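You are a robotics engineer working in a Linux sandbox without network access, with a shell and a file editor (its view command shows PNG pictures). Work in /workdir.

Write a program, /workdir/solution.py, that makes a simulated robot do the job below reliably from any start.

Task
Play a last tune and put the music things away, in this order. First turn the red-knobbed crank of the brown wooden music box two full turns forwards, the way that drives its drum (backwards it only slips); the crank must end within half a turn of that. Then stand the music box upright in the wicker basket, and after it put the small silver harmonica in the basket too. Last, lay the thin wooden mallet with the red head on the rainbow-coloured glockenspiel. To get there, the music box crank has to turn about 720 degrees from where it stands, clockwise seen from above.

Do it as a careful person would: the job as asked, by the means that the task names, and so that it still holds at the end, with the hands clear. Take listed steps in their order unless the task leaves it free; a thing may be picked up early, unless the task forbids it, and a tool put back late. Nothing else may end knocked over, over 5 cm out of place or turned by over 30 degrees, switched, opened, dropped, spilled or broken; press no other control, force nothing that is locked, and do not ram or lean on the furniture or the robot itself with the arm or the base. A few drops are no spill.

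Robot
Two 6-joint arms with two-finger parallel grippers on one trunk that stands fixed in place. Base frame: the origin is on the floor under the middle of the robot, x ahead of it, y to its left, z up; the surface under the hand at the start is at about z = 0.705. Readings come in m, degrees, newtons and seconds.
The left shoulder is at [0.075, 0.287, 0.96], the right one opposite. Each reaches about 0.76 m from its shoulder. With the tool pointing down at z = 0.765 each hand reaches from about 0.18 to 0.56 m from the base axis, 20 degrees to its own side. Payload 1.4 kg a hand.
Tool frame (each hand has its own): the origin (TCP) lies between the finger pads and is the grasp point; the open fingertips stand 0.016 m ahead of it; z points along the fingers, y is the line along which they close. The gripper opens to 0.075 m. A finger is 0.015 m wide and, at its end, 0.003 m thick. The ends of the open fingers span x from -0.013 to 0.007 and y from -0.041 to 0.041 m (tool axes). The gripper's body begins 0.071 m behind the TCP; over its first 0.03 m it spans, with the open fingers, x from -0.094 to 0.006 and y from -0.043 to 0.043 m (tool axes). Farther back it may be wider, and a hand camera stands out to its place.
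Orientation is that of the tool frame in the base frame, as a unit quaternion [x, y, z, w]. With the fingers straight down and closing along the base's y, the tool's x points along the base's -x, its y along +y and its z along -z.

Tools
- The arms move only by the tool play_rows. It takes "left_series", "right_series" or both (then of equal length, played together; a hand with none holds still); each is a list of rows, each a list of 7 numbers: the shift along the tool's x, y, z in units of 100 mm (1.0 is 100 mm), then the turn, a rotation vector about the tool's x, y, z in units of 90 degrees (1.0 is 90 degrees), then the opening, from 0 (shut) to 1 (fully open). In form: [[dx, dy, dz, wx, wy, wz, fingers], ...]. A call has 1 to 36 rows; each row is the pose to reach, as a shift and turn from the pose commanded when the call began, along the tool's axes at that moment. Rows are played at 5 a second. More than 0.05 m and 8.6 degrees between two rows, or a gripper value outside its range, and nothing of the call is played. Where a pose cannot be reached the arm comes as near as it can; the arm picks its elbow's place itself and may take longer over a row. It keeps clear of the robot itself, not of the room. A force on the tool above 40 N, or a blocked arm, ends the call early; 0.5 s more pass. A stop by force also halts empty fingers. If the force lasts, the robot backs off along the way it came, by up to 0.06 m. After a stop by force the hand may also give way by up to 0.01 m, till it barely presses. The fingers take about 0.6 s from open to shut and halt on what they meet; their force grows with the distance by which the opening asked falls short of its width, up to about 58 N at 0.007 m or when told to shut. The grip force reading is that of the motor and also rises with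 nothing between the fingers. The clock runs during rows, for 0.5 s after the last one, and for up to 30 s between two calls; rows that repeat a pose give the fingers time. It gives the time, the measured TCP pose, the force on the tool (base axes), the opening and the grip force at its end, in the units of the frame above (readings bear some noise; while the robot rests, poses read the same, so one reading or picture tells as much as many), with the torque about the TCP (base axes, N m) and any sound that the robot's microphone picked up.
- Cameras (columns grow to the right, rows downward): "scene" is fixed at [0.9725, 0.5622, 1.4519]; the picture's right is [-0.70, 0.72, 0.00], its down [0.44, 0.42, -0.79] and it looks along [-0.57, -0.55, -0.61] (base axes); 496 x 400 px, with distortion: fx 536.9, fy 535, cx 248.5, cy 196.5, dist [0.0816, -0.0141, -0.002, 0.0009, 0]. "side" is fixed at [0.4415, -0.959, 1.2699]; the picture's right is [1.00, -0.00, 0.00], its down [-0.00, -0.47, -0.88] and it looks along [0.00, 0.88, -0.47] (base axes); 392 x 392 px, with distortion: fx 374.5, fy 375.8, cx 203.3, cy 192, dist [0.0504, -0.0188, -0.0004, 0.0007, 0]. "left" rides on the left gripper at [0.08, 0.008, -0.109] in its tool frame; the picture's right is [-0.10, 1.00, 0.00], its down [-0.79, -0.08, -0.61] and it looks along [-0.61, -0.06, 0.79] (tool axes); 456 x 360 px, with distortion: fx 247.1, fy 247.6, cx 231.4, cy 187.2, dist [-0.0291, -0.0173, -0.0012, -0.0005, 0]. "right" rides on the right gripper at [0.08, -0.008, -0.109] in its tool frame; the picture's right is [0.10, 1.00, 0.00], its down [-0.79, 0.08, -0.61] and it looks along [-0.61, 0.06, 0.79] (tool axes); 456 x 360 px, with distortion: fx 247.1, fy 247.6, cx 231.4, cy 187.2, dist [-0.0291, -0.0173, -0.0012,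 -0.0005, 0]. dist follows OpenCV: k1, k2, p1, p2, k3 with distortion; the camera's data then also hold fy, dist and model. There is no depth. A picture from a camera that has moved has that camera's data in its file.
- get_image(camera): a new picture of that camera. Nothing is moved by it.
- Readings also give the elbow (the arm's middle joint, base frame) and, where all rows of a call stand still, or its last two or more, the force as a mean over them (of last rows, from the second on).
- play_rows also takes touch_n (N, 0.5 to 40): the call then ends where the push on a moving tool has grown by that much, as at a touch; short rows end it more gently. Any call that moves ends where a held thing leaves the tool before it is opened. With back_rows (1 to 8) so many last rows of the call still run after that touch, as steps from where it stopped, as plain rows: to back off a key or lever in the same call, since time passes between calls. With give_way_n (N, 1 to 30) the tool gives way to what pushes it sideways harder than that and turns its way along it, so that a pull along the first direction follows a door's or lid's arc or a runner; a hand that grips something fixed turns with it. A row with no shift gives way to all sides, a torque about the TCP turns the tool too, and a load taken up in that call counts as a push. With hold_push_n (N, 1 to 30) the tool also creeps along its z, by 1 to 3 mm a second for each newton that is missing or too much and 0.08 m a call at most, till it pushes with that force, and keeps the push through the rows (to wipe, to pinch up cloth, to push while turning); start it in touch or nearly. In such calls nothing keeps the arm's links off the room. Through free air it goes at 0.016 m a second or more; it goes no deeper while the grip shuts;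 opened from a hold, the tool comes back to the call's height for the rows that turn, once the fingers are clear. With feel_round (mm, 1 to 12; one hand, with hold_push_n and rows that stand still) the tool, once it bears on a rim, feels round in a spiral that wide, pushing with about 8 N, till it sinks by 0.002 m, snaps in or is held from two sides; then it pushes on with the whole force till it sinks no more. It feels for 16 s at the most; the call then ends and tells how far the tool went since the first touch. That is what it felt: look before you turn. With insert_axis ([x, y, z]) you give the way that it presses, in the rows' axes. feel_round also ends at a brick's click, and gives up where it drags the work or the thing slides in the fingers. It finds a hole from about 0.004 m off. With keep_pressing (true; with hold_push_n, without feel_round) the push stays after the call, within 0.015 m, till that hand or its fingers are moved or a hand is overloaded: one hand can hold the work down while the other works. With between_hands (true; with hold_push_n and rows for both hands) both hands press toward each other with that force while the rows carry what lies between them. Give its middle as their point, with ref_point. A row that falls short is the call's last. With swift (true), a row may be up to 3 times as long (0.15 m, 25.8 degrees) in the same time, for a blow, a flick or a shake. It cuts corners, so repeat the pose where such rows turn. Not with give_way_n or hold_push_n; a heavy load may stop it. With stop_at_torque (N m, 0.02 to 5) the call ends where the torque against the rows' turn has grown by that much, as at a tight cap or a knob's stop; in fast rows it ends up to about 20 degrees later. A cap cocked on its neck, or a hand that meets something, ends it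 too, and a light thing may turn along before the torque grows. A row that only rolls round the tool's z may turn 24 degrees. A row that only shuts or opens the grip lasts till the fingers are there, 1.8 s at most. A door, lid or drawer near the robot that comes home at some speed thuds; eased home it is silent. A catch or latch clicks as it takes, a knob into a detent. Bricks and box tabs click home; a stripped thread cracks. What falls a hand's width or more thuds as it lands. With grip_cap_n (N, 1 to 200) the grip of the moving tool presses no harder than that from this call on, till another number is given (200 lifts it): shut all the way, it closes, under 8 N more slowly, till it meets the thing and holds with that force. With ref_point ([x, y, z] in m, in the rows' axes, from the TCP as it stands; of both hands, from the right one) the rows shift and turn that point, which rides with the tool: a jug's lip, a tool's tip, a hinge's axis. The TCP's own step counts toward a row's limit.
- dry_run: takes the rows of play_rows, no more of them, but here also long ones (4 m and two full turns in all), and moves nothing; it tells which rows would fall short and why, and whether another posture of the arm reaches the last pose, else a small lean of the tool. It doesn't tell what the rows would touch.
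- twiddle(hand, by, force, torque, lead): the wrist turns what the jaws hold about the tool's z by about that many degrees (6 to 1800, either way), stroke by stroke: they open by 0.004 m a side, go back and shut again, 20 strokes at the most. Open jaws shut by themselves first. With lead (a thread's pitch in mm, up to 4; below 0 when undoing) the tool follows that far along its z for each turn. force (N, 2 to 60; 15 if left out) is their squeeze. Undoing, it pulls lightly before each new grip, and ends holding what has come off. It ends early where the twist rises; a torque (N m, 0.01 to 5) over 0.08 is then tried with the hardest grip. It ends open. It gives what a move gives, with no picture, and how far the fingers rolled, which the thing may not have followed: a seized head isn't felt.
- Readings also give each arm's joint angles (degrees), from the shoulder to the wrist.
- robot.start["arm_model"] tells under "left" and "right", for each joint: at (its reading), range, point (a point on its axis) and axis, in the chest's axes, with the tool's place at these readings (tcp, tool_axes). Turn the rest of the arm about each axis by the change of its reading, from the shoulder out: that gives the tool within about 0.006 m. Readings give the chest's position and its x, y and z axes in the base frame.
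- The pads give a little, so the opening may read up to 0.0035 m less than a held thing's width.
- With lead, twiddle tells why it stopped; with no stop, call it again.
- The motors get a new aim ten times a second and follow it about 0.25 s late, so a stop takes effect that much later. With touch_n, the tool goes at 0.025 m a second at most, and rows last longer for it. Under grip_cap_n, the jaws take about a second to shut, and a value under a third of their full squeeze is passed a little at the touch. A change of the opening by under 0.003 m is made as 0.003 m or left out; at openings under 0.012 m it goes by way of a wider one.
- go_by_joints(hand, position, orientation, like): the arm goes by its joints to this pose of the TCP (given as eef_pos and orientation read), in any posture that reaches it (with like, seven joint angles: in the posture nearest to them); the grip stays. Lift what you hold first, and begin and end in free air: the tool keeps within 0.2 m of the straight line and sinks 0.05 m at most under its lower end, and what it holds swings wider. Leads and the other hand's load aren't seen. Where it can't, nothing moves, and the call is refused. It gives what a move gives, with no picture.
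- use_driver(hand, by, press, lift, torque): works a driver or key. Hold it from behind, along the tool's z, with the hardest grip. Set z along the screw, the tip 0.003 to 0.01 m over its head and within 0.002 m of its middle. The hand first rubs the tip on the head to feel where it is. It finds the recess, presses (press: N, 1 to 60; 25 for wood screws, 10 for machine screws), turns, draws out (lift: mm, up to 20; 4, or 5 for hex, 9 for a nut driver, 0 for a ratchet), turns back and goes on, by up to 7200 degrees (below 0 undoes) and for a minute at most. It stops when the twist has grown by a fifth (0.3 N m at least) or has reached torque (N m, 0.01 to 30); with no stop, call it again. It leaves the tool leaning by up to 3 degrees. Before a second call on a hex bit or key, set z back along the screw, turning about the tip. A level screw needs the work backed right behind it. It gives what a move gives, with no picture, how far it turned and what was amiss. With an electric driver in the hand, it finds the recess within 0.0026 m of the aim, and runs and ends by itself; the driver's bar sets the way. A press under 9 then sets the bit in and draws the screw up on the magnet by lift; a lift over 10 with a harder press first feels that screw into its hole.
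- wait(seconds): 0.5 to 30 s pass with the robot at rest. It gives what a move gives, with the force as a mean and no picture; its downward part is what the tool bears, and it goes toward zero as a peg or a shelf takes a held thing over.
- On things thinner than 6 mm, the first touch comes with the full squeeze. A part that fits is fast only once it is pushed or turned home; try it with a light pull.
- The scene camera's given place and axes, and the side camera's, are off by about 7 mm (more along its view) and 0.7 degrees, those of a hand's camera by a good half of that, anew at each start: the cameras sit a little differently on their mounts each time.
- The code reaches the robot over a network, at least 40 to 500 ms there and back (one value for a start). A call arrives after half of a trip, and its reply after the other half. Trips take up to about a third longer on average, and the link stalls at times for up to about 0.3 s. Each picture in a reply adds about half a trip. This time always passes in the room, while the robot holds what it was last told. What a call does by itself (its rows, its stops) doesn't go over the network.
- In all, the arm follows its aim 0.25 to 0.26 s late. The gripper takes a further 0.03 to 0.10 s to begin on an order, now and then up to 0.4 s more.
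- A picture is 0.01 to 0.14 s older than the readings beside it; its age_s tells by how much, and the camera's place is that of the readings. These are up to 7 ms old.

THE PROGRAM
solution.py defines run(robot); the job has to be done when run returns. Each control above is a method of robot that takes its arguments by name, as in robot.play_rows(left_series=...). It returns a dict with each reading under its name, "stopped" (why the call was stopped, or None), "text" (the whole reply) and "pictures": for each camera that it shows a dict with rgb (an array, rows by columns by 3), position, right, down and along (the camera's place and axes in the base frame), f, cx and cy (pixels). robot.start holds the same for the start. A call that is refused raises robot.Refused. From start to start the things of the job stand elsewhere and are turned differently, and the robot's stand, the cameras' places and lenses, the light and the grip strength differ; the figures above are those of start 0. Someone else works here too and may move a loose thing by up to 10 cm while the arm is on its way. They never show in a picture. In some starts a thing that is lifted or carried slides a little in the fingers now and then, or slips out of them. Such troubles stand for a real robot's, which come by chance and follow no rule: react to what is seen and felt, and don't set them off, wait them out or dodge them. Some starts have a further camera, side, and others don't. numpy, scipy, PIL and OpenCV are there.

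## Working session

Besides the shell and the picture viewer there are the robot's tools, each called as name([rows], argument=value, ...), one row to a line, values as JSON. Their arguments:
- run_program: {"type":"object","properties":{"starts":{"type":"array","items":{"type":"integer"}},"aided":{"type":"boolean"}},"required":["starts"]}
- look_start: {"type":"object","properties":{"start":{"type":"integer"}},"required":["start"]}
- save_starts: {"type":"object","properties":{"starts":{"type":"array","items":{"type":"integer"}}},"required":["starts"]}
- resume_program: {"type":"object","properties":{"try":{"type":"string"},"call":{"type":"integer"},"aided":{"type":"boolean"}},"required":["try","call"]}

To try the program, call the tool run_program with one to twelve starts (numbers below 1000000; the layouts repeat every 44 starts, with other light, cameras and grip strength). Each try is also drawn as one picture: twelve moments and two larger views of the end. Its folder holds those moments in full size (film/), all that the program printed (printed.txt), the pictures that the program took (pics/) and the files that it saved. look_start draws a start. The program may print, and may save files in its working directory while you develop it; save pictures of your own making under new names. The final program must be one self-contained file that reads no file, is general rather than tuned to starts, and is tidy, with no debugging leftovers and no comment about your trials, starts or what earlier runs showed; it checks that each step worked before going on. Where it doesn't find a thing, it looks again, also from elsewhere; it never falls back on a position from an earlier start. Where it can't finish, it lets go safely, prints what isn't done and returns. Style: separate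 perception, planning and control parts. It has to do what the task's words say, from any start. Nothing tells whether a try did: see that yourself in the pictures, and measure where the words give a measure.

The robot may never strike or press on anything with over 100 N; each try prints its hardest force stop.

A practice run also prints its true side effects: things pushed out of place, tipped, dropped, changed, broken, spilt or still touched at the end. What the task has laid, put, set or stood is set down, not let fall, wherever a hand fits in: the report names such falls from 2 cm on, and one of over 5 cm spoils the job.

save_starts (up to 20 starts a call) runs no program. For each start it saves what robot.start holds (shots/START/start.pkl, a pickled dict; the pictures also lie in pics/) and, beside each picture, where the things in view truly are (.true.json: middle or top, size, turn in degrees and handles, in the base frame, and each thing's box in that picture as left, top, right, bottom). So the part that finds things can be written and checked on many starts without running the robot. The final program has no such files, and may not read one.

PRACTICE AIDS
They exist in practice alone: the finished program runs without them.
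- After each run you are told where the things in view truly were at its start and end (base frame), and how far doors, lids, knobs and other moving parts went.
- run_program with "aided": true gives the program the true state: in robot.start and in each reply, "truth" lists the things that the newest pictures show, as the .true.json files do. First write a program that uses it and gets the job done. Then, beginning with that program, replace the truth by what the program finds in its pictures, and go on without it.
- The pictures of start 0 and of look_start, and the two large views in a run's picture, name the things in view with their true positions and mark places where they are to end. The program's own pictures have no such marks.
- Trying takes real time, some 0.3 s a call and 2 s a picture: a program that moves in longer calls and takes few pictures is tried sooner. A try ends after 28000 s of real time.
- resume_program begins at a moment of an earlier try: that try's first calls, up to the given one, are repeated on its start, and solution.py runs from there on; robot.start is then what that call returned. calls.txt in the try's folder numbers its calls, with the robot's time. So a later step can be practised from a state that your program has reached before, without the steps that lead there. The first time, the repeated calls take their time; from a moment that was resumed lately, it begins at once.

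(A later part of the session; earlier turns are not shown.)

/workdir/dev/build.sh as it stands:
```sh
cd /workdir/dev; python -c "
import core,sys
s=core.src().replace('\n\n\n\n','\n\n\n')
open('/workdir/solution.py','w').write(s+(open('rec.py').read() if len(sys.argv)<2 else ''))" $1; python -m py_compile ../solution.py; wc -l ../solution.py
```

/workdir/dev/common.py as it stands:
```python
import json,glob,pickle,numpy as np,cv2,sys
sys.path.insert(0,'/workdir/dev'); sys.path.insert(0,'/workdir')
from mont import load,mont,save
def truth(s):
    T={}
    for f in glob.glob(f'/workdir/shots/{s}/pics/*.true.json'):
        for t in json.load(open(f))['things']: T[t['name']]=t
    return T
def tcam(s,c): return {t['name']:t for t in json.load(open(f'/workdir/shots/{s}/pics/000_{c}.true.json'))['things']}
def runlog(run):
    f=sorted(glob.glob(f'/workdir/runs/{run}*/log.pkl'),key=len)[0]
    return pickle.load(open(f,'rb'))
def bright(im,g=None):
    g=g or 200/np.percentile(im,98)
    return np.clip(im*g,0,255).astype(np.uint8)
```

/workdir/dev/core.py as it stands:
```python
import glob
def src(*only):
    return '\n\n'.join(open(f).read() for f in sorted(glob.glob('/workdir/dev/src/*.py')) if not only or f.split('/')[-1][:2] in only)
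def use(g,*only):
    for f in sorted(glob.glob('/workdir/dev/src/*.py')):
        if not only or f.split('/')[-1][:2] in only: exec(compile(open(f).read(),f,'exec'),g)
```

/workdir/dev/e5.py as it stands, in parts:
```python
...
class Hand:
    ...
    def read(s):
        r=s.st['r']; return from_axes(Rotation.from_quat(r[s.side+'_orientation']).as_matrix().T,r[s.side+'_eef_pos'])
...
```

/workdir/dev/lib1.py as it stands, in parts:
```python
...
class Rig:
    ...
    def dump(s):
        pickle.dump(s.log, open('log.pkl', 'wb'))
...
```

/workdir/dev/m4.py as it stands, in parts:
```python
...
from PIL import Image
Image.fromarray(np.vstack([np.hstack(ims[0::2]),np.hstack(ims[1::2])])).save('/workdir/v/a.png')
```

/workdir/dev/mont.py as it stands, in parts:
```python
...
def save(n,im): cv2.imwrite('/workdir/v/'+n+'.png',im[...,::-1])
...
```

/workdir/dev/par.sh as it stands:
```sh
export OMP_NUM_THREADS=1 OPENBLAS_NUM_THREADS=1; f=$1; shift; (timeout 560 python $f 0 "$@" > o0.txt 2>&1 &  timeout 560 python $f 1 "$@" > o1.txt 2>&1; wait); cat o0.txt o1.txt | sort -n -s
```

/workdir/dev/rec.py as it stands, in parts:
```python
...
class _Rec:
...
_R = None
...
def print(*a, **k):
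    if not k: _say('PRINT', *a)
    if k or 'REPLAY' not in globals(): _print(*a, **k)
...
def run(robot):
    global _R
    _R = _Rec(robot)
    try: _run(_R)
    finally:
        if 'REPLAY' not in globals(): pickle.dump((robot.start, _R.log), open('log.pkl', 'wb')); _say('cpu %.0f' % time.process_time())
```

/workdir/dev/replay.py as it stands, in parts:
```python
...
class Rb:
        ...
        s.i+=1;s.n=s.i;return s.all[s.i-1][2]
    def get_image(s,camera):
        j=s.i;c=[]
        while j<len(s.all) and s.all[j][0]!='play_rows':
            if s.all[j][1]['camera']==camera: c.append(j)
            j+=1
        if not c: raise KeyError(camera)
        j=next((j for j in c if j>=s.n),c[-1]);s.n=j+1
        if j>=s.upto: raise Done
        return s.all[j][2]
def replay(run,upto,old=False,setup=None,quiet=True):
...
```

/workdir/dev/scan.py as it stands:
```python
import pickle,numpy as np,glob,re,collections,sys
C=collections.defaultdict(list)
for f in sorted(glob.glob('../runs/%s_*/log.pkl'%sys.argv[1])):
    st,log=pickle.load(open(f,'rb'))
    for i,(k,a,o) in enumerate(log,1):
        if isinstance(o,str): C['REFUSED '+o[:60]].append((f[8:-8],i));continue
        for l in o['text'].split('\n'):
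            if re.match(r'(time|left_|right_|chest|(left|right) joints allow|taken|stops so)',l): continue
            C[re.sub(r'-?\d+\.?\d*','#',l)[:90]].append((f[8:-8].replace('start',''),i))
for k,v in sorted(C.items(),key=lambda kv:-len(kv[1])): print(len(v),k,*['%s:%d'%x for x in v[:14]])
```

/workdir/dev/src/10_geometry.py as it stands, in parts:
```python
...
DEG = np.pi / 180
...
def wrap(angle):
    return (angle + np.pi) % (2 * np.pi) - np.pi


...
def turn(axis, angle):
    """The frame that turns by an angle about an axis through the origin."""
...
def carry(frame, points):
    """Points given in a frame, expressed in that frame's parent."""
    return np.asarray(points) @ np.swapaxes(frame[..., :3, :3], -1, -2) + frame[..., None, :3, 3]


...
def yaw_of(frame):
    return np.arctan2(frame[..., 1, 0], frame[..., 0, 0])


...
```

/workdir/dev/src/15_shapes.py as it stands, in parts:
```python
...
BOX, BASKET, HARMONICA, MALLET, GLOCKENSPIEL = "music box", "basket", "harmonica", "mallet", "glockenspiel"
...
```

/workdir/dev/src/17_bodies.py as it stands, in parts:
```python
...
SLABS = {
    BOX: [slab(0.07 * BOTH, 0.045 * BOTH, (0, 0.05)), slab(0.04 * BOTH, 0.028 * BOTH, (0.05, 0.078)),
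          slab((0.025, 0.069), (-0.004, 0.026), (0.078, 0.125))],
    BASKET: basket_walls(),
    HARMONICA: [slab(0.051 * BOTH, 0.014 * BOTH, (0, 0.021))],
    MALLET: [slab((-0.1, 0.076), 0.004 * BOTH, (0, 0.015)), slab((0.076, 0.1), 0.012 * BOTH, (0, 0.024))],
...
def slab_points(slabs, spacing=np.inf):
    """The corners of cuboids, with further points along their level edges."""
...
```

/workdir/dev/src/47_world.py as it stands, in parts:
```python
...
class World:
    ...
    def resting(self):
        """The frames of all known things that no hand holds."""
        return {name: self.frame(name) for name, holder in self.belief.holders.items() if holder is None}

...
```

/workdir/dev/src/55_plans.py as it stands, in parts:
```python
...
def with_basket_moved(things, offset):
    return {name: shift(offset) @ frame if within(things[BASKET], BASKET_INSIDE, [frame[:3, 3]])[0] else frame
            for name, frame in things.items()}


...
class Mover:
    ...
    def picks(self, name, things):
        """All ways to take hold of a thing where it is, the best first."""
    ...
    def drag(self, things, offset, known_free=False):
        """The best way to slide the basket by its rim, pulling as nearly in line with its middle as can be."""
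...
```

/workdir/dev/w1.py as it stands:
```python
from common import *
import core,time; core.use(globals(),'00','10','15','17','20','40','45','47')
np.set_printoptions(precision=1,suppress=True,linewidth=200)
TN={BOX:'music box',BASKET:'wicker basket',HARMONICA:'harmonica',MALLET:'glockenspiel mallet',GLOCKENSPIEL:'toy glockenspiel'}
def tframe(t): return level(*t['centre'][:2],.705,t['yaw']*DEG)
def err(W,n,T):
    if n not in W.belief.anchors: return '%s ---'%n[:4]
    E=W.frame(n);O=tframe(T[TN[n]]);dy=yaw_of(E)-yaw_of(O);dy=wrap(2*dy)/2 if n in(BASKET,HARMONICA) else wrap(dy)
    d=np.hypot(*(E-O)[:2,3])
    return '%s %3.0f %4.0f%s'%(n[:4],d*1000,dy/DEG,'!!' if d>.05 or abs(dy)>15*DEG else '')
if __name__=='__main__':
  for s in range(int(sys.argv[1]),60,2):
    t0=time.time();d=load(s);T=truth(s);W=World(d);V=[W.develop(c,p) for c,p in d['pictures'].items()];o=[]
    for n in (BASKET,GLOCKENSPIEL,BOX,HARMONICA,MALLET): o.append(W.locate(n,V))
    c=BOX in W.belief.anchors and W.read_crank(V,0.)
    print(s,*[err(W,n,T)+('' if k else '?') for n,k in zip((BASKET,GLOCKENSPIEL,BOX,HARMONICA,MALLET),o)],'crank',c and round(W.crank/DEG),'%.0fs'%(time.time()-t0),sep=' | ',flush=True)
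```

```bash
cd /workdir/dev; cat src/40_vision.py
```

```text
def typical(colour):
    """The features of a colour: red and blue against green, brightness and roughness."""
    hue, saturation, brightness, roughness = COLOURS[colour][0]
    return np.array([saturation * np.cos(hue * DEG), saturation * np.sin(hue * DEG), brightness, roughness])


class View:
    """An undistorted picture, with each pixel's colour ratios, brightness and roughness."""

    def __init__(self, camera, picture):
        self.camera = camera
        self.focus = np.array([picture["f"], picture.get("fy", picture["f"])])
        self.centre = np.array([picture["cx"], picture["cy"]])
        self.given = from_axes([picture["right"], picture["down"], picture["along"]], picture["position"])
        lens = np.vstack([np.c_[np.diag(self.focus), self.centre], Z])
        height, width = picture["rgb"].shape[:2]
        columns, rows = cv2.initUndistortRectifyMap(lens, np.array(picture.get("dist", np.zeros(5))), None, lens,
                                                    (width, height), cv2.CV_32FC1)
        self.rgb = cv2.remap(picture["rgb"].astype(np.float32), columns, rows, cv2.INTER_CUBIC,
                             borderMode=cv2.BORDER_REPLICATE).clip(0, 255)
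        self.free = ((columns > 1) & (rows > 1) & (columns < width - 2) & (rows < height - 2)).astype(np.float32)
        smooth = cv2.GaussianBlur(self.rgb, (0, 0), 0.7)
        red, green, blue = cv2.split(np.log(smooth + 5))
        grey = np.log(smooth.mean(2) + 10)
        rough = cv2.magnitude(cv2.Sobel(grey, cv2.CV_32F, 1, 0), cv2.Sobel(grey, cv2.CV_32F, 0, 1)) / 8
        for operation, size in ((cv2.MORPH_CLOSE, 7), (cv2.MORPH_OPEN, 11)):
            rough = cv2.morphologyEx(rough, operation, cv2.getStructuringElement(cv2.MORPH_ELLIPSE, (size, size)))
        self.features = cv2.merge([red - green, blue - green, 0.3 * green, 0.3 * np.log(rough + 0.02)])
        self.table = self._table_features()
        self.maps = {}

    def _table_features(self):
        """The typical features of the smooth part of the work area, or None if little of it is in view."""
        pixels = np.stack(grid(np.arange(2, self.free.shape[1], 5), np.arange(2, self.free.shape[0], 5)), -1)
        rays = np.c_[(pixels - self.centre) / self.focus, np.ones(len(pixels))] @ self.given[:3, :3].T
        eye = self.given[:3, 3]
        x, y, _ = (eye + rays * (TABLE - eye[2]) / np.minimum(rays[:, 2:], -1e-3)).T
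        found = sample(self.features, pixels)[(x > 0.28) & (x < 0.8) & (np.abs(y) < 0.55)]
        found = found[found[:, 1] < -0.2]
        return np.median(found[found[:, 3] <= np.median(found[:, 3])], 0) if len(found) > 200 else None

    def likeness(self, colour):
        """How well each pixel matches a colour, from 0 to 1."""
        if colour not in self.maps:
            self.maps[colour] = self._stands_out(colour) if colour == "stick" else self._within(colour)
        return self.maps[colour]

    def _within(self, colour):
        red, blue, brightness, roughness = cv2.split((self.features - self.table + typical("table")).astype(np.float32))
        middle, half = COLOURS[colour]
        hue = np.degrees(wrap(np.arctan2(blue, red) - middle[0] * DEG))
        misses = (hue, np.hypot(red, blue) - middle[1], brightness - middle[2], roughness - middle[3])
        return np.min([np.clip(0.5 + (width - np.abs(miss)) / edge, 0, 1) if width < 180 else np.ones_like(miss)
                       for miss, width, edge in zip(misses, half, (5, 0.1, 0.1, 0.1))], 0)

    def _stands_out(self, colour):
        """For a colour close to the table's: how far each pixel leans its way from those around it."""
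        lean = cv2.convertScaleAbs(np.clip((self.features - self.table) @ unit(typical(colour) - typical("table"))
                                           * 400 + 128, 0, 255))
        return np.clip((lean.astype(np.float32) - cv2.medianBlur(lean, 31)) / 24, 0, 1)

    def project(self, frame, points):
        """Pixels of points in a frame that is given in the camera's axes; far outside if behind the camera."""
        seen = carry(frame, points)
        return seen[..., :2] / np.maximum(seen[..., 2:], 0.005) * self.focus + self.centre

    def hull(self, frame, corners):
        """The corners on the outline of a convex solid, in order, and their pixels."""
        pixels = self.project(frame, corners)
        order = cv2.convexHull(pixels.astype(np.float32), returnPoints=False)[:, 0]
        return corners[order], pixels[order]

    def without(self, frame, solids, margin):
        """This view with the given convex solids, and a margin of pixels around them, left out."""
        cover = np.zeros_like(self.free)
        for corners in solids:
            ahead = corners[carry(frame, corners)[:, 2] > 0.02]
            if len(ahead) > 2:
                cv2.fillConvexPoly(cover, np.round(self.hull(frame, ahead)[1]).astype(np.int32), 1)
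        rest = copy.copy(self)
        rest.free = self.free * (1 - cv2.dilate(cover, np.ones((2 * margin + 1,) * 2)))
        return rest


def sample(image, pixels, border=cv2.BORDER_REPLICATE):
    flat = np.atleast_3d(pixels.T).T.astype(np.float32)
    values = cv2.remap(image, flat[..., 0], flat[..., 1], cv2.INTER_LINEAR, borderMode=border)
    return values.reshape(pixels.shape[:-1] + image.shape[2:])


def outline(view, parts, frame, ground):
    """Points on the visible edges of a model, their outward normals in the picture and the change of
    features to expect across them. Later parts cover earlier ones."""
    hulls = [view.hull(frame, corners) for _, corners in parts]
    sides = [np.roll(pixels, -1, 0) - pixels for _, pixels in hulls]
    normals = [unit(side[:, ::-1] * [1, -1]) for side in sides]
    points, across, owner = [], [], []
    for i, (corners, _) in enumerate(hulls):
        lengths = np.linalg.norm(sides[i], axis=1).clip(1e-6, 900)
        ends = np.cumsum(lengths)
        along = np.arange(1.5, ends[-1], 3)
        side = np.searchsorted(ends, along)
        back = ((ends[side] - along) / lengths[side])[:, None]
        points.append(corners[side] * back + np.roll(corners, -1, 0)[side] * (1 - back))
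        across.append(normals[i][side])
        owner.append(np.full(len(side), i + 1))
    points, across, owner = np.vstack(points), np.vstack(across), np.concatenate(owner)
    if not len(points):
        return points, across, np.zeros((0, 4)), 0.0
    pixels = view.project(frame, points)

    def part_at(places):
        found = np.zeros(len(places), int)
        for i, ((_, corners), normal) in enumerate(zip(hulls, normals)):
            found[(places @ normal.T <= (corners * normal).sum(1)).all(1)] = i + 1
        return found

    colours = np.array([typical(colour) for colour in [ground] + [colour for colour, _ in parts]])
    outside = part_at(pixels + 2 * across)
    change = colours[outside] - colours[owner]
    edge = (part_at(pixels - across) <= owner) & (outside < owner) & change.any(1)
    shown = edge & (sample(view.free, pixels, cv2.BORDER_CONSTANT) > 0.99)
    return points[shown], across[shown], unit(change[shown]), shown.sum() / max(edge.sum(), 1)


def seek_edges(view, pixels, across, change, reach):
    """How far along its normal each expected edge lies, and how strong it is."""
    steps = np.arange(-reach - 3, reach + 3.1, 0.5)
    lines = pixels[:, None] + steps[:, None] * across[:, None]
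    aside = across[:, None, ::-1] * [1, -1]
    features, rgb = (sum(sample(image, lines + k * aside) for k in (-1, 0, 1)) / 3
                     for image in (view.features, view.rgb))
    rise = 2 * ndimage.gaussian_filter1d((features * change[:, None]).sum(-1), 2, axis=1, order=1)
    rise *= sample(view.free, lines, cv2.BORDER_CONSTANT)
    rows = np.arange(len(pixels))
    best = (rise * np.exp(-0.5 * (steps / (reach + 1)) ** 2))[:, 6:-6].argmax(1) + 6
    step = rgb[rows, best + 5] - rgb[rows, best - 5]
    sharp = ndimage.gaussian_filter1d((rgb * step[:, None]).sum(-1), 1.5, axis=1, order=1)
    near = best[:, None] + np.arange(-4, 5)
    weights = sharp[rows[:, None], near]
    weights = np.clip(weights - 0.5 * weights.max(1, keepdims=True), 1e-9, None)
    return (weights * steps[near]).sum(1) / weights.sum(1), rise[rows, best]


@dataclass
class Fit:
    """A model laid over a picture."""
    frame: np.ndarray
    information: np.ndarray
    pull: np.ndarray
    quality: float
    share: float
    count: int


def fit_outline(view, shape, frame, expected, doubt, reaches, ground="table"):
    """Move a model from a first frame until its edges lie on the picture's, seeking them within so many
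    pixels. It is held to an expected frame with the given covariance."""
    prior = np.linalg.inv(doubt)
    for reach in reaches:
        points, across, change, share = outline(view, shape.parts, frame, ground)
        if len(points) < 12:
            return None
        pixels = view.project(frame, points)
        offset, strength = seek_edges(view, pixels, across, change, reach)
        wanted = (pixels * across).sum(1) + offset
        for _ in range(4):
            seen = carry(frame, points)
            miss = wanted - (view.project(frame, points) * across).sum(1)
            slope = across * view.focus / seen[:, 2:]
            slope = np.c_[slope, -(slope * seen[:, :2]).sum(1) / seen[:, 2]] @ frame[:3, :3]
            slope = np.c_[slope, np.cross(points, slope)]
            spread = max(reach / 4, shape.blur)
            weight = np.clip(strength / shape.contrast / 1.6, 0, 1) ** 2 / (1 + (miss / spread) ** 2) ** 2
            weight *= min(1, 60 / len(points)) / spread ** 2
            information, pull = slope.T @ (slope * weight[:, None]), slope.T @ (weight * miss)
            step = np.linalg.solve(information + prior, pull - prior @ to_twist(inverse(expected) @ frame))
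            frame = frame @ from_twist(step)
    matched = (np.abs(miss) < 1.2 * shape.blur) & (strength > shape.contrast)
    facing = np.round(np.arctan2(across[:, 1], across[:, 0]) / (np.pi / 4)).astype(int) % 8
    quality = np.average(matched, weights=np.bincount(facing)[facing] ** -0.5)
    return Fit(frame, information, pull - information @ step, quality, share, len(points))


def probes(shape):
    """Sample points of a shape seen from above: (colour, points on top) for each visible part,
    and points on a ring around it at the height of its nearest part."""
    step, half = 0.001, 250
    tops = np.array([corners[:, 2].max() for _, corners in shape.parts])
    labels = np.zeros((2 * half, 2 * half), np.uint8)
    for i in np.argsort(tops, kind="stable"):
        pixels = np.round(shape.parts[i][1][:, 1::-1] / step + half).astype(np.int32)
        cv2.fillConvexPoly(labels, cv2.convexHull(pixels), int(i) + 1)

    def spread(mask, count):
        cells = np.argwhere(mask)
        chosen, distance = [], np.linalg.norm(cells - cells.mean(0), axis=1)
        for _ in range(count):
            chosen.append(cells[distance.argmax()])
            distance = np.minimum(distance, np.linalg.norm(cells - chosen[-1], axis=1))
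        return np.array(chosen)

    inside = []
    for i, (colour, _) in enumerate(shape.parts):
        depth = ndimage.distance_transform_edt(labels == i + 1) * step
        if depth.max() > 0.002:
            cells = spread(depth >= min(shape.cell, 0.6 * depth.max()), int(np.clip(np.sqrt((depth > 0).sum()) / 3, 6, 30)))
            inside.append((colour, np.c_[(cells - half) * step, np.full(len(cells), tops[i] - 0.003)]))
    gap, nearest = ndimage.distance_transform_edt(labels == 0, return_indices=True)
    cells = spread(np.abs(gap * step - 1.6 * shape.cell) < step, 32)
    return inside, np.c_[(cells - half) * step, tops[labels[tuple(nearest[:, cells[:, 0], cells[:, 1]])] - 1] - 0.003]


class Pattern:
    """Scores how well a picture's colours agree with a shape: its own on top, and others around it."""
    AREA = ((0.14, 1.0), (-0.72, 0.72))

    def __init__(self, shape):
        self.cell = shape.cell
        self.inside, self.ring = probes(shape)
        self.colours = sorted({colour for colour, _ in self.inside})

    @staticmethod
    def _agreement(view, frame, colours, points):
        pixels = view.project(frame, points)
        likeness = np.max([sample(view.likeness(colour), pixels) for colour in colours], 0)
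        return (likeness - 0.15) * sample(view.free, pixels, cv2.BORDER_CONSTANT)

    def _covered(self, view, frame, points):
        """A place counts as covered by the thing only if it looks so both at its top and at its foot."""
        return np.minimum(*(self._agreement(view, frame, self.colours, points * [1, 1, k]) for k in (1, 0.1)))

    def score(self, view, frame):
        on_top = [self._agreement(view, frame, [colour], points).mean(-1) for colour, points in self.inside]
        return np.mean(on_top, 0) - self._covered(view, frame, self.ring).mean(-1)

    def shown(self, view, frame):
        """The share of the shape that the picture can show."""
        return np.mean([sample(view.free, view.project(frame, points), cv2.BORDER_CONSTANT).mean()
                        for _, points in self.inside])

    def search(self, view, camera, floor, count):
        """The best scoring level frames on a floor at the given height."""
        radius = np.linalg.norm(self.ring[:, :2], axis=1).max()
        pad = int(radius / self.cell) + 2
        xs, ys = (np.arange(low - pad * self.cell, high + pad * self.cell, self.cell) for low, high in self.AREA)
        frame = inverse(camera) @ shift(floor * Z)

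        def plane(height):
            return vector(xs[:, None], ys, height)

        layers = [(self._agreement(view, frame, [colour], plane(points[0, 2])) / len(points) / len(self.inside), points)
                  for colour, points in self.inside]
        layers += [(self._covered(view, frame, plane(height)) / -len(self.ring), self.ring[self.ring[:, 2] == height])
                   for height in np.unique(self.ring[:, 2])]
        yaws = np.linspace(0, 2 * np.pi, int(4 * radius / self.cell), endpoint=False)
        rows, columns = len(xs) - 2 * pad, len(ys) - 2 * pad
        scores = np.zeros((len(yaws), rows, columns), np.float32)
        for total, spin in zip(scores, turn(Z, yaws)):
            for layer, points in layers:
                for i, j in np.round(carry(spin, points)[:, :2] / self.cell).astype(int) + pad:
                    total += layer[i:i + rows, j:j + columns]
        found, near = [], int(0.4 * radius / self.cell)
        while len(found) < count and scores.max() > 0.15:
            k, i, j = np.unravel_index(scores.argmax(), scores.shape)
            found.append(level(xs[i + pad], ys[j + pad], floor, yaws[k]))
            alike = np.abs(wrap(yaws - yaws[k])) < 30 * DEG
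            scores[alike, max(i - near, 0):i + near + 1, max(j - near, 0):j + near + 1] = 0
        return found
```

```bash
cd /workdir/dev; sed 's/d=load(s);T=truth(s);W=World(d)/d=load(s);d["pictures"].pop("side");T=truth(s);W=World(d)/' w1.py > w2.py; bash par.sh w2.py > w2.txt; grep -E -c . w2.txt; grep -E '\-\-\-|!!|\?|False|Error' w2.txt | cut -c1-140
```

```text
60
1 | bask   6    0 | gloc   5   -1 | musi ---? | harm   5   -1 | mall   6   -0 | crank | False | 6s
15 | bask   3   -1 | gloc   5   -1 | musi   4   -0 | harm ---? | mall   6   -0 | crank | 0 | 5s
39 | bask   1   -0 | gloc   4    1 | musi   1    1 | harm   3   -1 | mall ---? | crank | -2 | 6s
59 | bask   4   -0 | gloc   4   -1 | musi   2   -1 | harm   3   -1 | mall ---? | crank | -5 | 7sgrep: warning: stray \ before -
grep: warning: stray \ before -
```

```bash
cd /workdir/dev; grep -c "def motor" src/20_kinematics.py; grep -c slid_from src/70_job.py; python - <<'E'
s=open('rec.py').read()
if '_NOSIDE' not in s:
    s=s.replace("    _R = _Rec(robot)\n","    _R = _Rec(robot)\n    if '_NOSIDE' in globals(): _R.start = dict(robot.start, pictures={k: v for k, v in robot.start['pictures'].items() if k != 'side'})\n").replace("pickle.dump((robot.start, _R.log)","pickle.dump((_R.start, _R.log)")
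    open('rec.py','w').write(s)
E
bash build.sh; echo "_NOSIDE = 1" >> ../solution.py
```

```text
1
5
1951 ../solution.py
```

run_program(starts=[133,147,127,172,175,144,67,185], aided=true)

```text
start 133: the program ran to its end; ended at 477 s after 203 calls; force stops 0; side effects: none; picture: runs/019_start133/film.png
truly, at the start (base frame, m): music box crank middle [0.624, 0.038, 0.812], turned to -0.0 degrees (shut 0.0, open 360.0); music box middle [0.635, -0.02, 0.744], turned 90.0 degrees; basket top [0.82, 0.282, 0.713], turned -26.0 degrees; harmonica middle [0.374, 0.313, 0.715], turned 146.0 degrees; wicker basket middle [0.82, 0.282, 0.77], turned -26.0 degrees; glockenspiel mallet middle [0.511, -0.15, 0.713], turned 70.0 degrees; toy glockenspiel middle [0.655, -0.24, 0.718], turned -90.0 degrees; music box drum middle [0.624, -0.027, 0.769], turned to 0.0 degrees (shut 0.0, open 360.0)
truly, at the end (base frame, m): music box crank middle [0.876, 0.237, 0.82], turned to 714.4 degrees (shut 0.0, open 360.0); music box middle [0.816, 0.239, 0.752], turned -15.0 degrees; basket top [0.815, 0.264, 0.713], turned -30.0 degrees; harmonica middle [0.732, 0.334, 0.723], turned -134.0 degrees; wicker basket middle [0.815, 0.264, 0.77], turned -30.0 degrees; glockenspiel mallet middle [0.657, -0.225, 0.738], turned -92.0 degrees; toy glockenspiel middle [0.655, -0.24, 0.718], turned -90.0 degrees
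truly, parts that move: music box crank turns from 0 (shut) to 360 (open) degrees: -0 at the start, -0 to 716.9 on the way, 714.4 at the end; music box drum turns from 0 (shut) to 360 (open) degrees: 0 at the start, 0 to 39.9 on the way, 39.9 at the end; left birch drawer slides from 0 (shut) to 304 (open) mm: 0 at the start, 0 to 0 on the way, 0 at the end; middle birch drawer slides from 0 (shut) to 304 (open) mm: 0 at the start, 0 to 0 on the way, 0 at the end; top grey drawer slides from 0 (shut) to 296 (open) mm: 0 at the start, 0 to 0 on the way, 0 at the end; middle grey drawer slides from 0 (shut) to 296 (open) mm: 0 at the start, 0 to 0 on the way, 0 at the end; shape sorter lid turns from 0 (shut) to 115 (open) degrees: -0 at the start, -0 to -0 on the way, -0 at the end

start 147: the program ran to its end; ended at 200 s after 96 calls; force stops 0; side effects: none; picture: runs/019_start147/film.png
truly, at the start (base frame, m): music box crank middle [0.445, 0.067, 0.812], turned to -0.0 degrees (shut 0.0, open 360.0); music box middle [0.462, 0.124, 0.744], turned -117.0 degrees; basket top [0.5, 0.413, 0.713], turned 0.0 degrees; harmonica middle [0.249, 0.382, 0.715], turned -177.0 degrees; wicker basket middle [0.5, 0.413, 0.77], turned 0.0 degrees; glockenspiel mallet middle [0.272, -0.148, 0.713], turned 130.0 degrees; toy glockenspiel middle [0.449, -0.126, 0.718], turned -75.0 degrees; green hexagon block middle [0.608, -0.186, 0.724], turned -39.0 degrees; yellow triangle block middle [0.635, -0.13, 0.724], turned -56.0 degrees; blue cylinder block middle [0.608, -0.08, 0.724], turned -73.0 degrees; music box drum middle [0.475, 0.125, 0.769], turned to 0.0 degrees (shut 0.0, open 360.0); red cube block middle [0.63, -0.027, 0.721],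 turned -90.0 degrees; shape sorter lid middle [0.763, -0.102, 0.794], turned to -0.0 degrees (shut 0.0, open 115.0); blue stacking ring middle [0.585, 0.043, 0.714], turned -90.0 degrees; shape sorter box middle [0.765, -0.102, 0.747], turned -90.0 degrees
truly, at the end (base frame, m): music box crank middle [0.418, 0.472, 0.82], turned to 724.9 degrees (shut 0.0, open 360.0); music box middle [0.427, 0.414, 0.752], turned 90.0 degrees; basket top [0.5, 0.413, 0.713], turned 0.0 degrees; harmonica middle [0.249, 0.382, 0.715], turned -177.0 degrees; wicker basket middle [0.5, 0.413, 0.77], turned 0.0 degrees; glockenspiel mallet middle [0.272, -0.148, 0.713], turned 130.0 degrees; toy glockenspiel middle [0.449, -0.126, 0.718], turned -75.0 degrees; music box drum middle [0.416, 0.407, 0.777], turned to 40.3 degrees (shut 0.0, open 360.0)
truly, parts that move: music box crank turns from 0 (shut) to 360 (open) degrees: -0 at the start, -0 to 725.3 on the way, 724.9 at the end; music box drum turns from 0 (shut) to 360 (open) degrees: 0 at the start, 0 to 40.3 on the way, 40.3 at the end; shape sorter lid turns from 0 (shut) to 115 (open) degrees: -0 at the start, -0 to -0 on the way, -0 at the end; left birch drawer slides from 0 (shut) to 304 (open) mm: 0 at the start, 0 to 0 on the way, 0 at the end; top grey drawer slides from 0 (shut) to 296 (open) mm: 0 at the start, 0 to 0 on the way, 0 at the end; middle grey drawer slides from 0 (shut) to 296 (open) mm: 0 at the start, 0 to 0 on the way, 0 at the end
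Trying again: no hand can take the harmonica to the basket.
Trying again: no hand can take the harmonica to the basket.
Trying again: no hand can take the harmonica to the basket.
Trying again: no hand can take the harmonica to the basket.
Trying again: no hand can take the harmonica to the basket.
Trying again: no hand can take the harmonica to the basket.
Trying again: no hand can take the harmonica to the basket.
Trying again: no hand can take the harmonica to the basket.
Trying again: no hand can take the harmonica to the basket.
Trying again: no hand can take the harmonica to the basket.
Trying again: no hand can take the harmonica to the basket.
Trying again: no hand can take the harmonica to the basket.
Trying again: no hand can take the harmonica to the basket.
Trying again: no hand can take the harmonica to the basket.
Not done: putting the harmonica in the basket (no hand can take the harmonica to the basket).
Not done: laying the mallet on the glockenspiel (it has to wait for putting the harmonica in the basket).

start 127: the program ran to its end; ended at 281 s after 165 calls; force stops 0; side effects: none; picture: runs/019_start127/film.png
truly, at the start (base frame, m): music box crank middle [0.508, 0.219, 0.812], turned to -0.0 degrees (shut 0.0, open 360.0); music box middle [0.455, 0.193, 0.744], turned 15.0 degrees; basket top [0.5, 0.415, 0.713], turned 0.0 degrees; harmonica middle [0.285, 0.227, 0.715], turned 39.0 degrees; wicker basket middle [0.5, 0.415, 0.77], turned 0.0 degrees; glockenspiel mallet middle [0.29, -0.208, 0.713], turned 118.0 degrees; toy glockenspiel middle [0.45, -0.071, 0.718], turned 82.0 degrees; green hexagon block middle [0.608, -0.184, 0.724], turned -39.0 degrees; music box drum middle [0.445, 0.202, 0.769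], turned to 0.0 degrees (shut 0.0, open 360.0); yellow triangle block middle [0.635, -0.128, 0.724], turned -56.0 degrees; blue cylinder block middle [0.608, -0.078, 0.724], turned -73.0 degrees; red cube block middle [0.63, -0.025, 0.721], turned -90.0 degrees; shape sorter lid middle [0.763, -0.1, 0.794], turned to -0.0 degrees (shut 0.0, open 115.0); blue stacking ring middle [0.585, 0.045, 0.714], turned -90.0 degrees; shape sorter box middle [0.765, -0.1, 0.747], turned -90.0 degrees
truly, at the end (base frame, m): music box crank middle [0.407, 0.471, 0.82], turned to 717.2 degrees (shut 0.0, open 360.0); music box middle [0.42, 0.412, 0.752], turned 90.0 degrees; basket top [0.5, 0.415, 0.713], turned 0.0 degrees; harmonica middle [0.572, 0.414, 0.723], turned -149.0 degrees; wicker basket middle [0.5, 0.415, 0.77], turned 0.0 degrees; glockenspiel mallet middle [0.451, -0.054, 0.738], turned -96.0 degrees; toy glockenspiel middle [0.451, -0.071, 0.718], turned 83.0 degrees; music box drum middle [0.409, 0.405, 0.777], turned to 40.1 degrees (shut 0.0, open 360.0)
truly, parts that move: music box crank turns from 0 (shut) to 360 (open) degrees: -0 at the start, -0 to 718.8 on the way, 717.2 at the end; music box drum turns from 0 (shut) to 360 (open) degrees: 0 at the start, 0 to 40.1 on the way, 40.1 at the end; shape sorter lid turns from 0 (shut) to 115 (open) degrees: -0 at the start, -0 to -0 on the way, -0 at the end; left birch drawer slides from 0 (shut) to 304 (open) mm: 0 at the start, 0 to 0 on the way, 0 at the end; top grey drawer slides from 0 (shut) to 296 (open) mm: 0 at the start, 0 to 0 on the way, 0 at the end; middle birch drawer slides from 0 (shut) to 304 (open) mm: 0 at the start, 0 to 0 on the way, 0 at the end
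Trying again: the music box is not where it was.
Trying again: the left arm was stopped in row 4 (left hand): the held thing left the tool; the commanded pose is now the measured one.
Trying again: the harmonica left the fingers.

start 172: the program ran to its end; ended at 453 s after 249 calls; force stops 0; side effects: none; picture: runs/019_start172/film.png
truly, at the start (base frame, m): music box crank middle [0.599, -0.062, 0.812], turned to -0.0 degrees (shut 0.0, open 360.0); music box middle [0.61, -0.12, 0.744], turned 90.0 degrees; basket top [0.796, 0.203, 0.713], turned -176.0 degrees; harmonica middle [0.513, 0.059, 0.715], turned 140.0 degrees; wicker basket middle [0.796, 0.203, 0.77], turned -176.0 degrees; glockenspiel mallet middle [0.408, -0.275, 0.713], turned -167.0 degrees; toy glockenspiel middle [0.63, -0.34, 0.718], turned -90.0 degrees; music box drum middle [0.599, -0.127, 0.769], turned to 0.0 degrees (shut 0.0, open 360.0)
truly, at the end (base frame, m): music box crank middle [0.861, 0.233, 0.82], turned to 713.3 degrees (shut 0.0, open 360.0); music box middle [0.803, 0.217, 0.752], turned 2.0 degrees; basket top [0.794, 0.193, 0.713], turned -177.0 degrees; harmonica middle [0.702, 0.166, 0.723], turned 92.0 degrees; wicker basket middle [0.794, 0.193, 0.77], turned -177.0 degrees; glockenspiel mallet middle [0.628, -0.319, 0.738], turned -91.0 degrees; toy glockenspiel middle [0.63, -0.34, 0.718], turned -90.0 degrees
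truly, parts that move: music box crank turns from 0 (shut) to 360 (open) degrees: -0 at the start, -0 to 720.3 on the way, 713.3 at the end; music box drum turns from 0 (shut) to 360 (open) degrees: 0 at the start, 0 to 40.3 on the way, 40.3 at the end; left birch drawer slides from 0 (shut) to 304 (open) mm: 0 at the start, 0 to 0 on the way, 0 at the end; shape sorter lid turns from 0 (shut) to 115 (open) degrees: -0 at the start, -0 to -0 on the way, -0 at the end; middle birch drawer slides from 0 (shut) to 304 (open) mm: 0 at the start, 0 to 0 on the way, 0 at the end
Trying again: the left arm was stopped in row 7 (left hand): the held thing left the tool; the commanded pose is now the measured one.
Trying again: the music box left the fingers.
Trying again: the left arm was stopped in row 7 (left hand): the held thing left the tool; the commanded pose is now the measured one.
Trying again: the music box left the fingers.

start 175: the program ran to its end; ended at 332 s after 159 calls; force stops 0; side effects: none; picture: runs/019_start175/film.png
truly, at the start (base frame, m): music box crank middle [0.578, -0.012, 0.812], turned to -0.0 degrees (shut 0.0, open 360.0); music box middle [0.589, -0.07, 0.744], turned 90.0 degrees; basket top [0.739, 0.312, 0.713], turned -151.0 degrees; harmonica middle [0.424, 0.121, 0.715], turned 164.0 degrees; wicker basket middle [0.739, 0.312, 0.77], turned -151.0 degrees; glockenspiel mallet middle [0.433, -0.246, 0.713], turned -69.0 degrees; toy glockenspiel middle [0.609, -0.29, 0.718], turned -90.0 degrees; music box drum middle [0.578, -0.077, 0.769], turned to 0.0 degrees (shut 0.0, open 360.0)
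truly, at the end (base frame, m): music box crank middle [0.789, 0.359, 0.82], turned to 717.3 degrees (shut 0.0, open 360.0); music box middle [0.735, 0.333, 0.752], turned 14.0 degrees; harmonica middle [0.65, 0.258, 0.723], turned -77.0 degrees; wicker basket middle [0.722, 0.312, 0.77], turned -151.0 degrees; glockenspiel mallet middle [0.608, -0.273, 0.738], turned -90.0 degrees; toy glockenspiel middle [0.609, -0.29, 0.718], turned -90.0 degrees
truly, parts that move: music box crank turns from 0 (shut) to 360 (open) degrees: -0 at the start, -0 to 718.3 on the way, 717.3 at the end; music box drum turns from 0 (shut) to 360 (open) degrees: 0 at the start, 0 to 39.9 on the way, 39.9 at the end; left birch drawer slides from 0 (shut) to 304 (open) mm: 0 at the start, 0 to 0 on the way, 0 at the end; middle birch drawer slides from 0 (shut) to 304 (open) mm: 0 at the start, 0 to 0 on the way, 0 at the end; top grey drawer slides from 0 (shut) to 296 (open) mm: 0 at the start, 0 to 0 on the way, 0 at the end; shape sorter lid turns from 0 (shut) to 115 (open) degrees: -0 at the start, -0 to -0 on the way, -0 at the end

start 144: the program ran to its end; ended at 307 s after 157 calls; force stops 0; side effects: none; picture: runs/019_start144/film.png
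truly, at the start (base frame, m): music box crank middle [0.47, 0.005, 0.812], turned to -0.0 degrees (shut 0.0, open 360.0); music box middle [0.478, -0.054, 0.744], turned 87.0 degrees; basket top [0.676, 0.225, 0.713], turned -18.0 degrees; harmonica middle [0.318, 0.188, 0.715], turned -115.0 degrees; wicker basket middle [0.676, 0.225, 0.77], turned -18.0 degrees; glockenspiel mallet middle [0.414, -0.384, 0.713], turned 44.0 degrees; toy glockenspiel middle [0.584, -0.34, 0.718], turned -90.0 degrees; music box drum middle [0.467, -0.061, 0.769], turned to 0.0 degrees (shut 0.0, open 360.0)
truly, at the end (base frame, m): music box crank middle [0.579, 0.274, 0.82], turned to 746.4 degrees (shut 0.0, open 360.0); music box middle [0.631, 0.256, 0.752], turned 163.0 degrees; harmonica middle [0.755, 0.194, 0.723], turned -167.0 degrees; wicker basket middle [0.677, 0.221, 0.77], turned -17.0 degrees; glockenspiel mallet middle [0.583, -0.328, 0.739], turned -90.0 degrees; toy glockenspiel middle [0.584, -0.34, 0.718], turned -90.0 degrees
truly, parts that move: music box crank turns from 0 (shut) to 360 (open) degrees: -0 at the start, -0 to 746.4 on the way, 746.4 at the end; music box drum turns from 0 (shut) to 360 (open) degrees: 0 at the start, 0 to 41.5 on the way, 41.5 at the end; left birch drawer slides from 0 (shut) to 304 (open) mm: 0 at the start, 0 to 0 on the way, 0 at the end; middle birch drawer slides from 0 (shut) to 304 (open) mm: 0 at the start, 0 to 0 on the way, 0 at the end; top grey drawer slides from 0 (shut) to 296 (open) mm: 0 at the start, 0 to 0 on the way, 0 at the end; shape sorter lid turns from 0 (shut) to 115 (open) degrees: -0 at the start, -0 to -0 on the way, -0 at the end

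start 67: the program ran to its end; ended at 371 s after 183 calls; force stops 0; side effects: none; picture: runs/019_start67/film.png
truly, at the start (base frame, m): music box crank middle [0.618, -0.012, 0.812], turned to -0.0 degrees (shut 0.0, open 360.0); music box middle [0.629, -0.07, 0.744], turned 90.0 degrees; basket top [0.625, 0.358, 0.713], turned 8.0 degrees; harmonica middle [0.362, 0.131, 0.715], turned -44.0 degrees; wicker basket middle [0.625, 0.358, 0.77], turned 8.0 degrees; glockenspiel mallet middle [0.403, -0.254, 0.713], turned -19.0 degrees; toy glockenspiel middle [0.649, -0.29, 0.718], turned -90.0 degrees
truly, at the end (base frame, m): music box crank middle [0.505, 0.346, 0.82], turned to 713.4 degrees (shut 0.0, open 360.0); music box middle [0.561, 0.367, 0.752], turned -173.0 degrees; harmonica middle [0.704, 0.337, 0.723], turned 24.0 degrees; wicker basket middle [0.625, 0.358, 0.77], turned 8.0 degrees; glockenspiel mallet middle [0.647, -0.275, 0.738], turned -91.0 degrees; toy glockenspiel middle [0.649, -0.29, 0.718], turned -90.0 degrees
truly, parts that move: music box crank turns from 0 (shut) to 360 (open) degrees: -0 at the start, -0 to 720.4 on the way, 713.4 at the end; music box drum turns from 0 (shut) to 360 (open) degrees: 0 at the start, 0 to 40 on the way, 40 at the end; left birch drawer slides from 0 (shut) to 304 (open) mm: 0 at the start, 0 to 0 on the way, 0 at the end; shape sorter lid turns from 0 (shut) to 115 (open) degrees: -0 at the start, -0 to -0 on the way, -0 at the end; middle birch drawer slides from 0 (shut) to 304 (open) mm: 0 at the start, 0 to 0 on the way, 0 at the end; small spray bottle trigger turns from 0 (shut) to 20 (open) degrees: -0 at the start, -0 to -0 on the way, -0 at the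 end
Trying again: the music box is not where it was.
Trying again: the left arm was stopped in row 6 (left hand): the held thing left the tool; the commanded pose is now the measured one.
Trying again: the harmonica left the fingers.
Trying again: the left arm was stopped in row 6 (left hand): the held thing left the tool; the commanded pose is now the measured one.
Trying again: the harmonica left the fingers.

start 185: the program ran to its end; ended at 405 s after 177 calls; force stops 0; side effects: none; picture: runs/019_start185/film.png
truly, at the start (base frame, m): music box crank middle [0.45, -0.262, 0.812], turned to -0.0 degrees (shut 0.0, open 360.0); music box middle [0.503, -0.236, 0.744], turned -165.0 degrees; basket top [0.736, 0.156, 0.713], turned -80.0 degrees; harmonica middle [0.396, 0.044, 0.715], turned -95.0 degrees; wicker basket middle [0.736, 0.156, 0.77], turned -80.0 degrees; glockenspiel mallet middle [0.344, -0.24, 0.713], turned 73.0 degrees; toy glockenspiel middle [0.558, -0.46, 0.718], turned 61.0 degrees
truly, at the end (base frame, m): music box crank middle [0.668, 0.216, 0.82], turned to 690.3 degrees (shut 0.0, open 360.0); music box middle [0.718, 0.25, 0.752], turned -171.0 degrees; basket top [0.735, 0.157, 0.713], turned -82.0 degrees; harmonica middle [0.706, 0.08, 0.723], turned 97.0 degrees; wicker basket middle [0.735, 0.157, 0.77], turned -82.0 degrees; glockenspiel mallet middle [0.566, -0.446, 0.738], turned -120.0 degrees; toy glockenspiel middle [0.558, -0.46, 0.718], turned 61.0 degrees
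truly, parts that move: music box crank turns from 0 (shut) to 360 (open) degrees: -0 at the start, -0 to 716.7 on the way, 690.3 at the end; music box drum turns from 0 (shut) to 360 (open) degrees: 0 at the start, 0 to 39.9 on the way, 39.9 at the end; middle birch drawer slides from 0 (shut) to 304 (open) mm: 0 at the start, 0 to 0 on the way, 0 at the end; shape sorter lid turns from 0 (shut) to 115 (open) degrees: -0 at the start, -0 to -0 on the way, -0 at the end; left birch drawer slides from 0 (shut) to 304 (open) mm: 0 at the start, 0 to 0 on the way, 0 at the end; table lamp switch slides from 0 (shut) to 2 (open) mm: -0 at the start, -0 to -0 on the way, -0 at the end; dial turns from 0 (shut) to 355 (open) degrees: 0 at the start, 0 to 0 on the way, 0 at the end
Trying again: the music box is not where it was.
```

```bash
cd /workdir/dev; python scan.py 019; cat > d1.py <<'E'
from replay import *
import cv2
run,n=sys.argv[1],int(sys.argv[2])
g,J=replay(run,n,True);globals().update({k:v for k,v in g.items() if k[:2]!='__' and k not in('run','print')})
W=J.world;th=W.resting();M=J.mover
print({k:g['_f'](v) for k,v in th.items()})
basket=th[BASKET]
for d in (.06,.085,.11):
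    o=[]
    for a in np.arange(0,360,22.5)*DEG:
        off=d*turn(Z,yaw_of(basket)+a)[:3,0];w=M.drag(th,off);w2=M.drag(th,off,True);p=M.picks(HARMONICA,with_basket_moved(th,off))
        if p: o.append('%.0f:%s/%s p%.1f'%(wrap(yaw_of(basket)+a)/DEG,w and round(w.cost,1),w2 and round(w2.cost,1),p[0].cost))
    print(d,*o,sep=' | ')
im=np.dstack([(W.seen_bare.clip(0,1)*255).astype(np.uint8)]*3);im=cv2.resize(im,None,fx=5,fy=5,interpolation=0)
for k,F in th.items():
    P=carry(F,slab_points(SLABS[k]))[:,:2];P=((P-W.CELLS[0,0,:2])/.01*5+2)[:,::-1].astype(np.int32);cv2.polylines(im,[cv2.convexHull(P)],True,(255,0,0),1)
from PIL import Image
sc=[o['pictures']['scene']['rgb'] for k,a,o in Rb(run,0).all[:n] if k=='get_image' and a['camera']=='scene'][-1]
Image.fromarray(np.hstack([im[::-1,::-1],cv2.resize(sc,(620,500))])).save('/workdir/v/a.png')
E
rm -f ../v/a.png; python d1.py 019_start147 62; grep -E "basket_aid|transfer" ../runs/019_start147/trace.txt | head -5
```

```text
5 stopped in row # (left hand): the held thing left the tool; the commanded pose is now the  019_127:104 019_172:121 019_172:133 019_67:115 019_67:128
{'basket': '(0.498 0.410 0.705 179)', 'glockenspiel': '(0.442 -0.129 0.705 -76)', 'music box': '(0.422 0.411 0.713 89)', 'harmonica': '(0.241 0.382 0.705 179)', 'mallet': '(0.260 -0.150 0.705 129)'}
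0.06 | -1:None/0.0 p11.1
0.085 | -46:None/1.6 p11.1
0.11
 42 basket_aid None 
 42 transfer music box left g[4] cost 1.0 (0.423 0.411 0.713 89) 
 69 basket_aid None 
 69 transfer None 
 71 basket_aid None 
```

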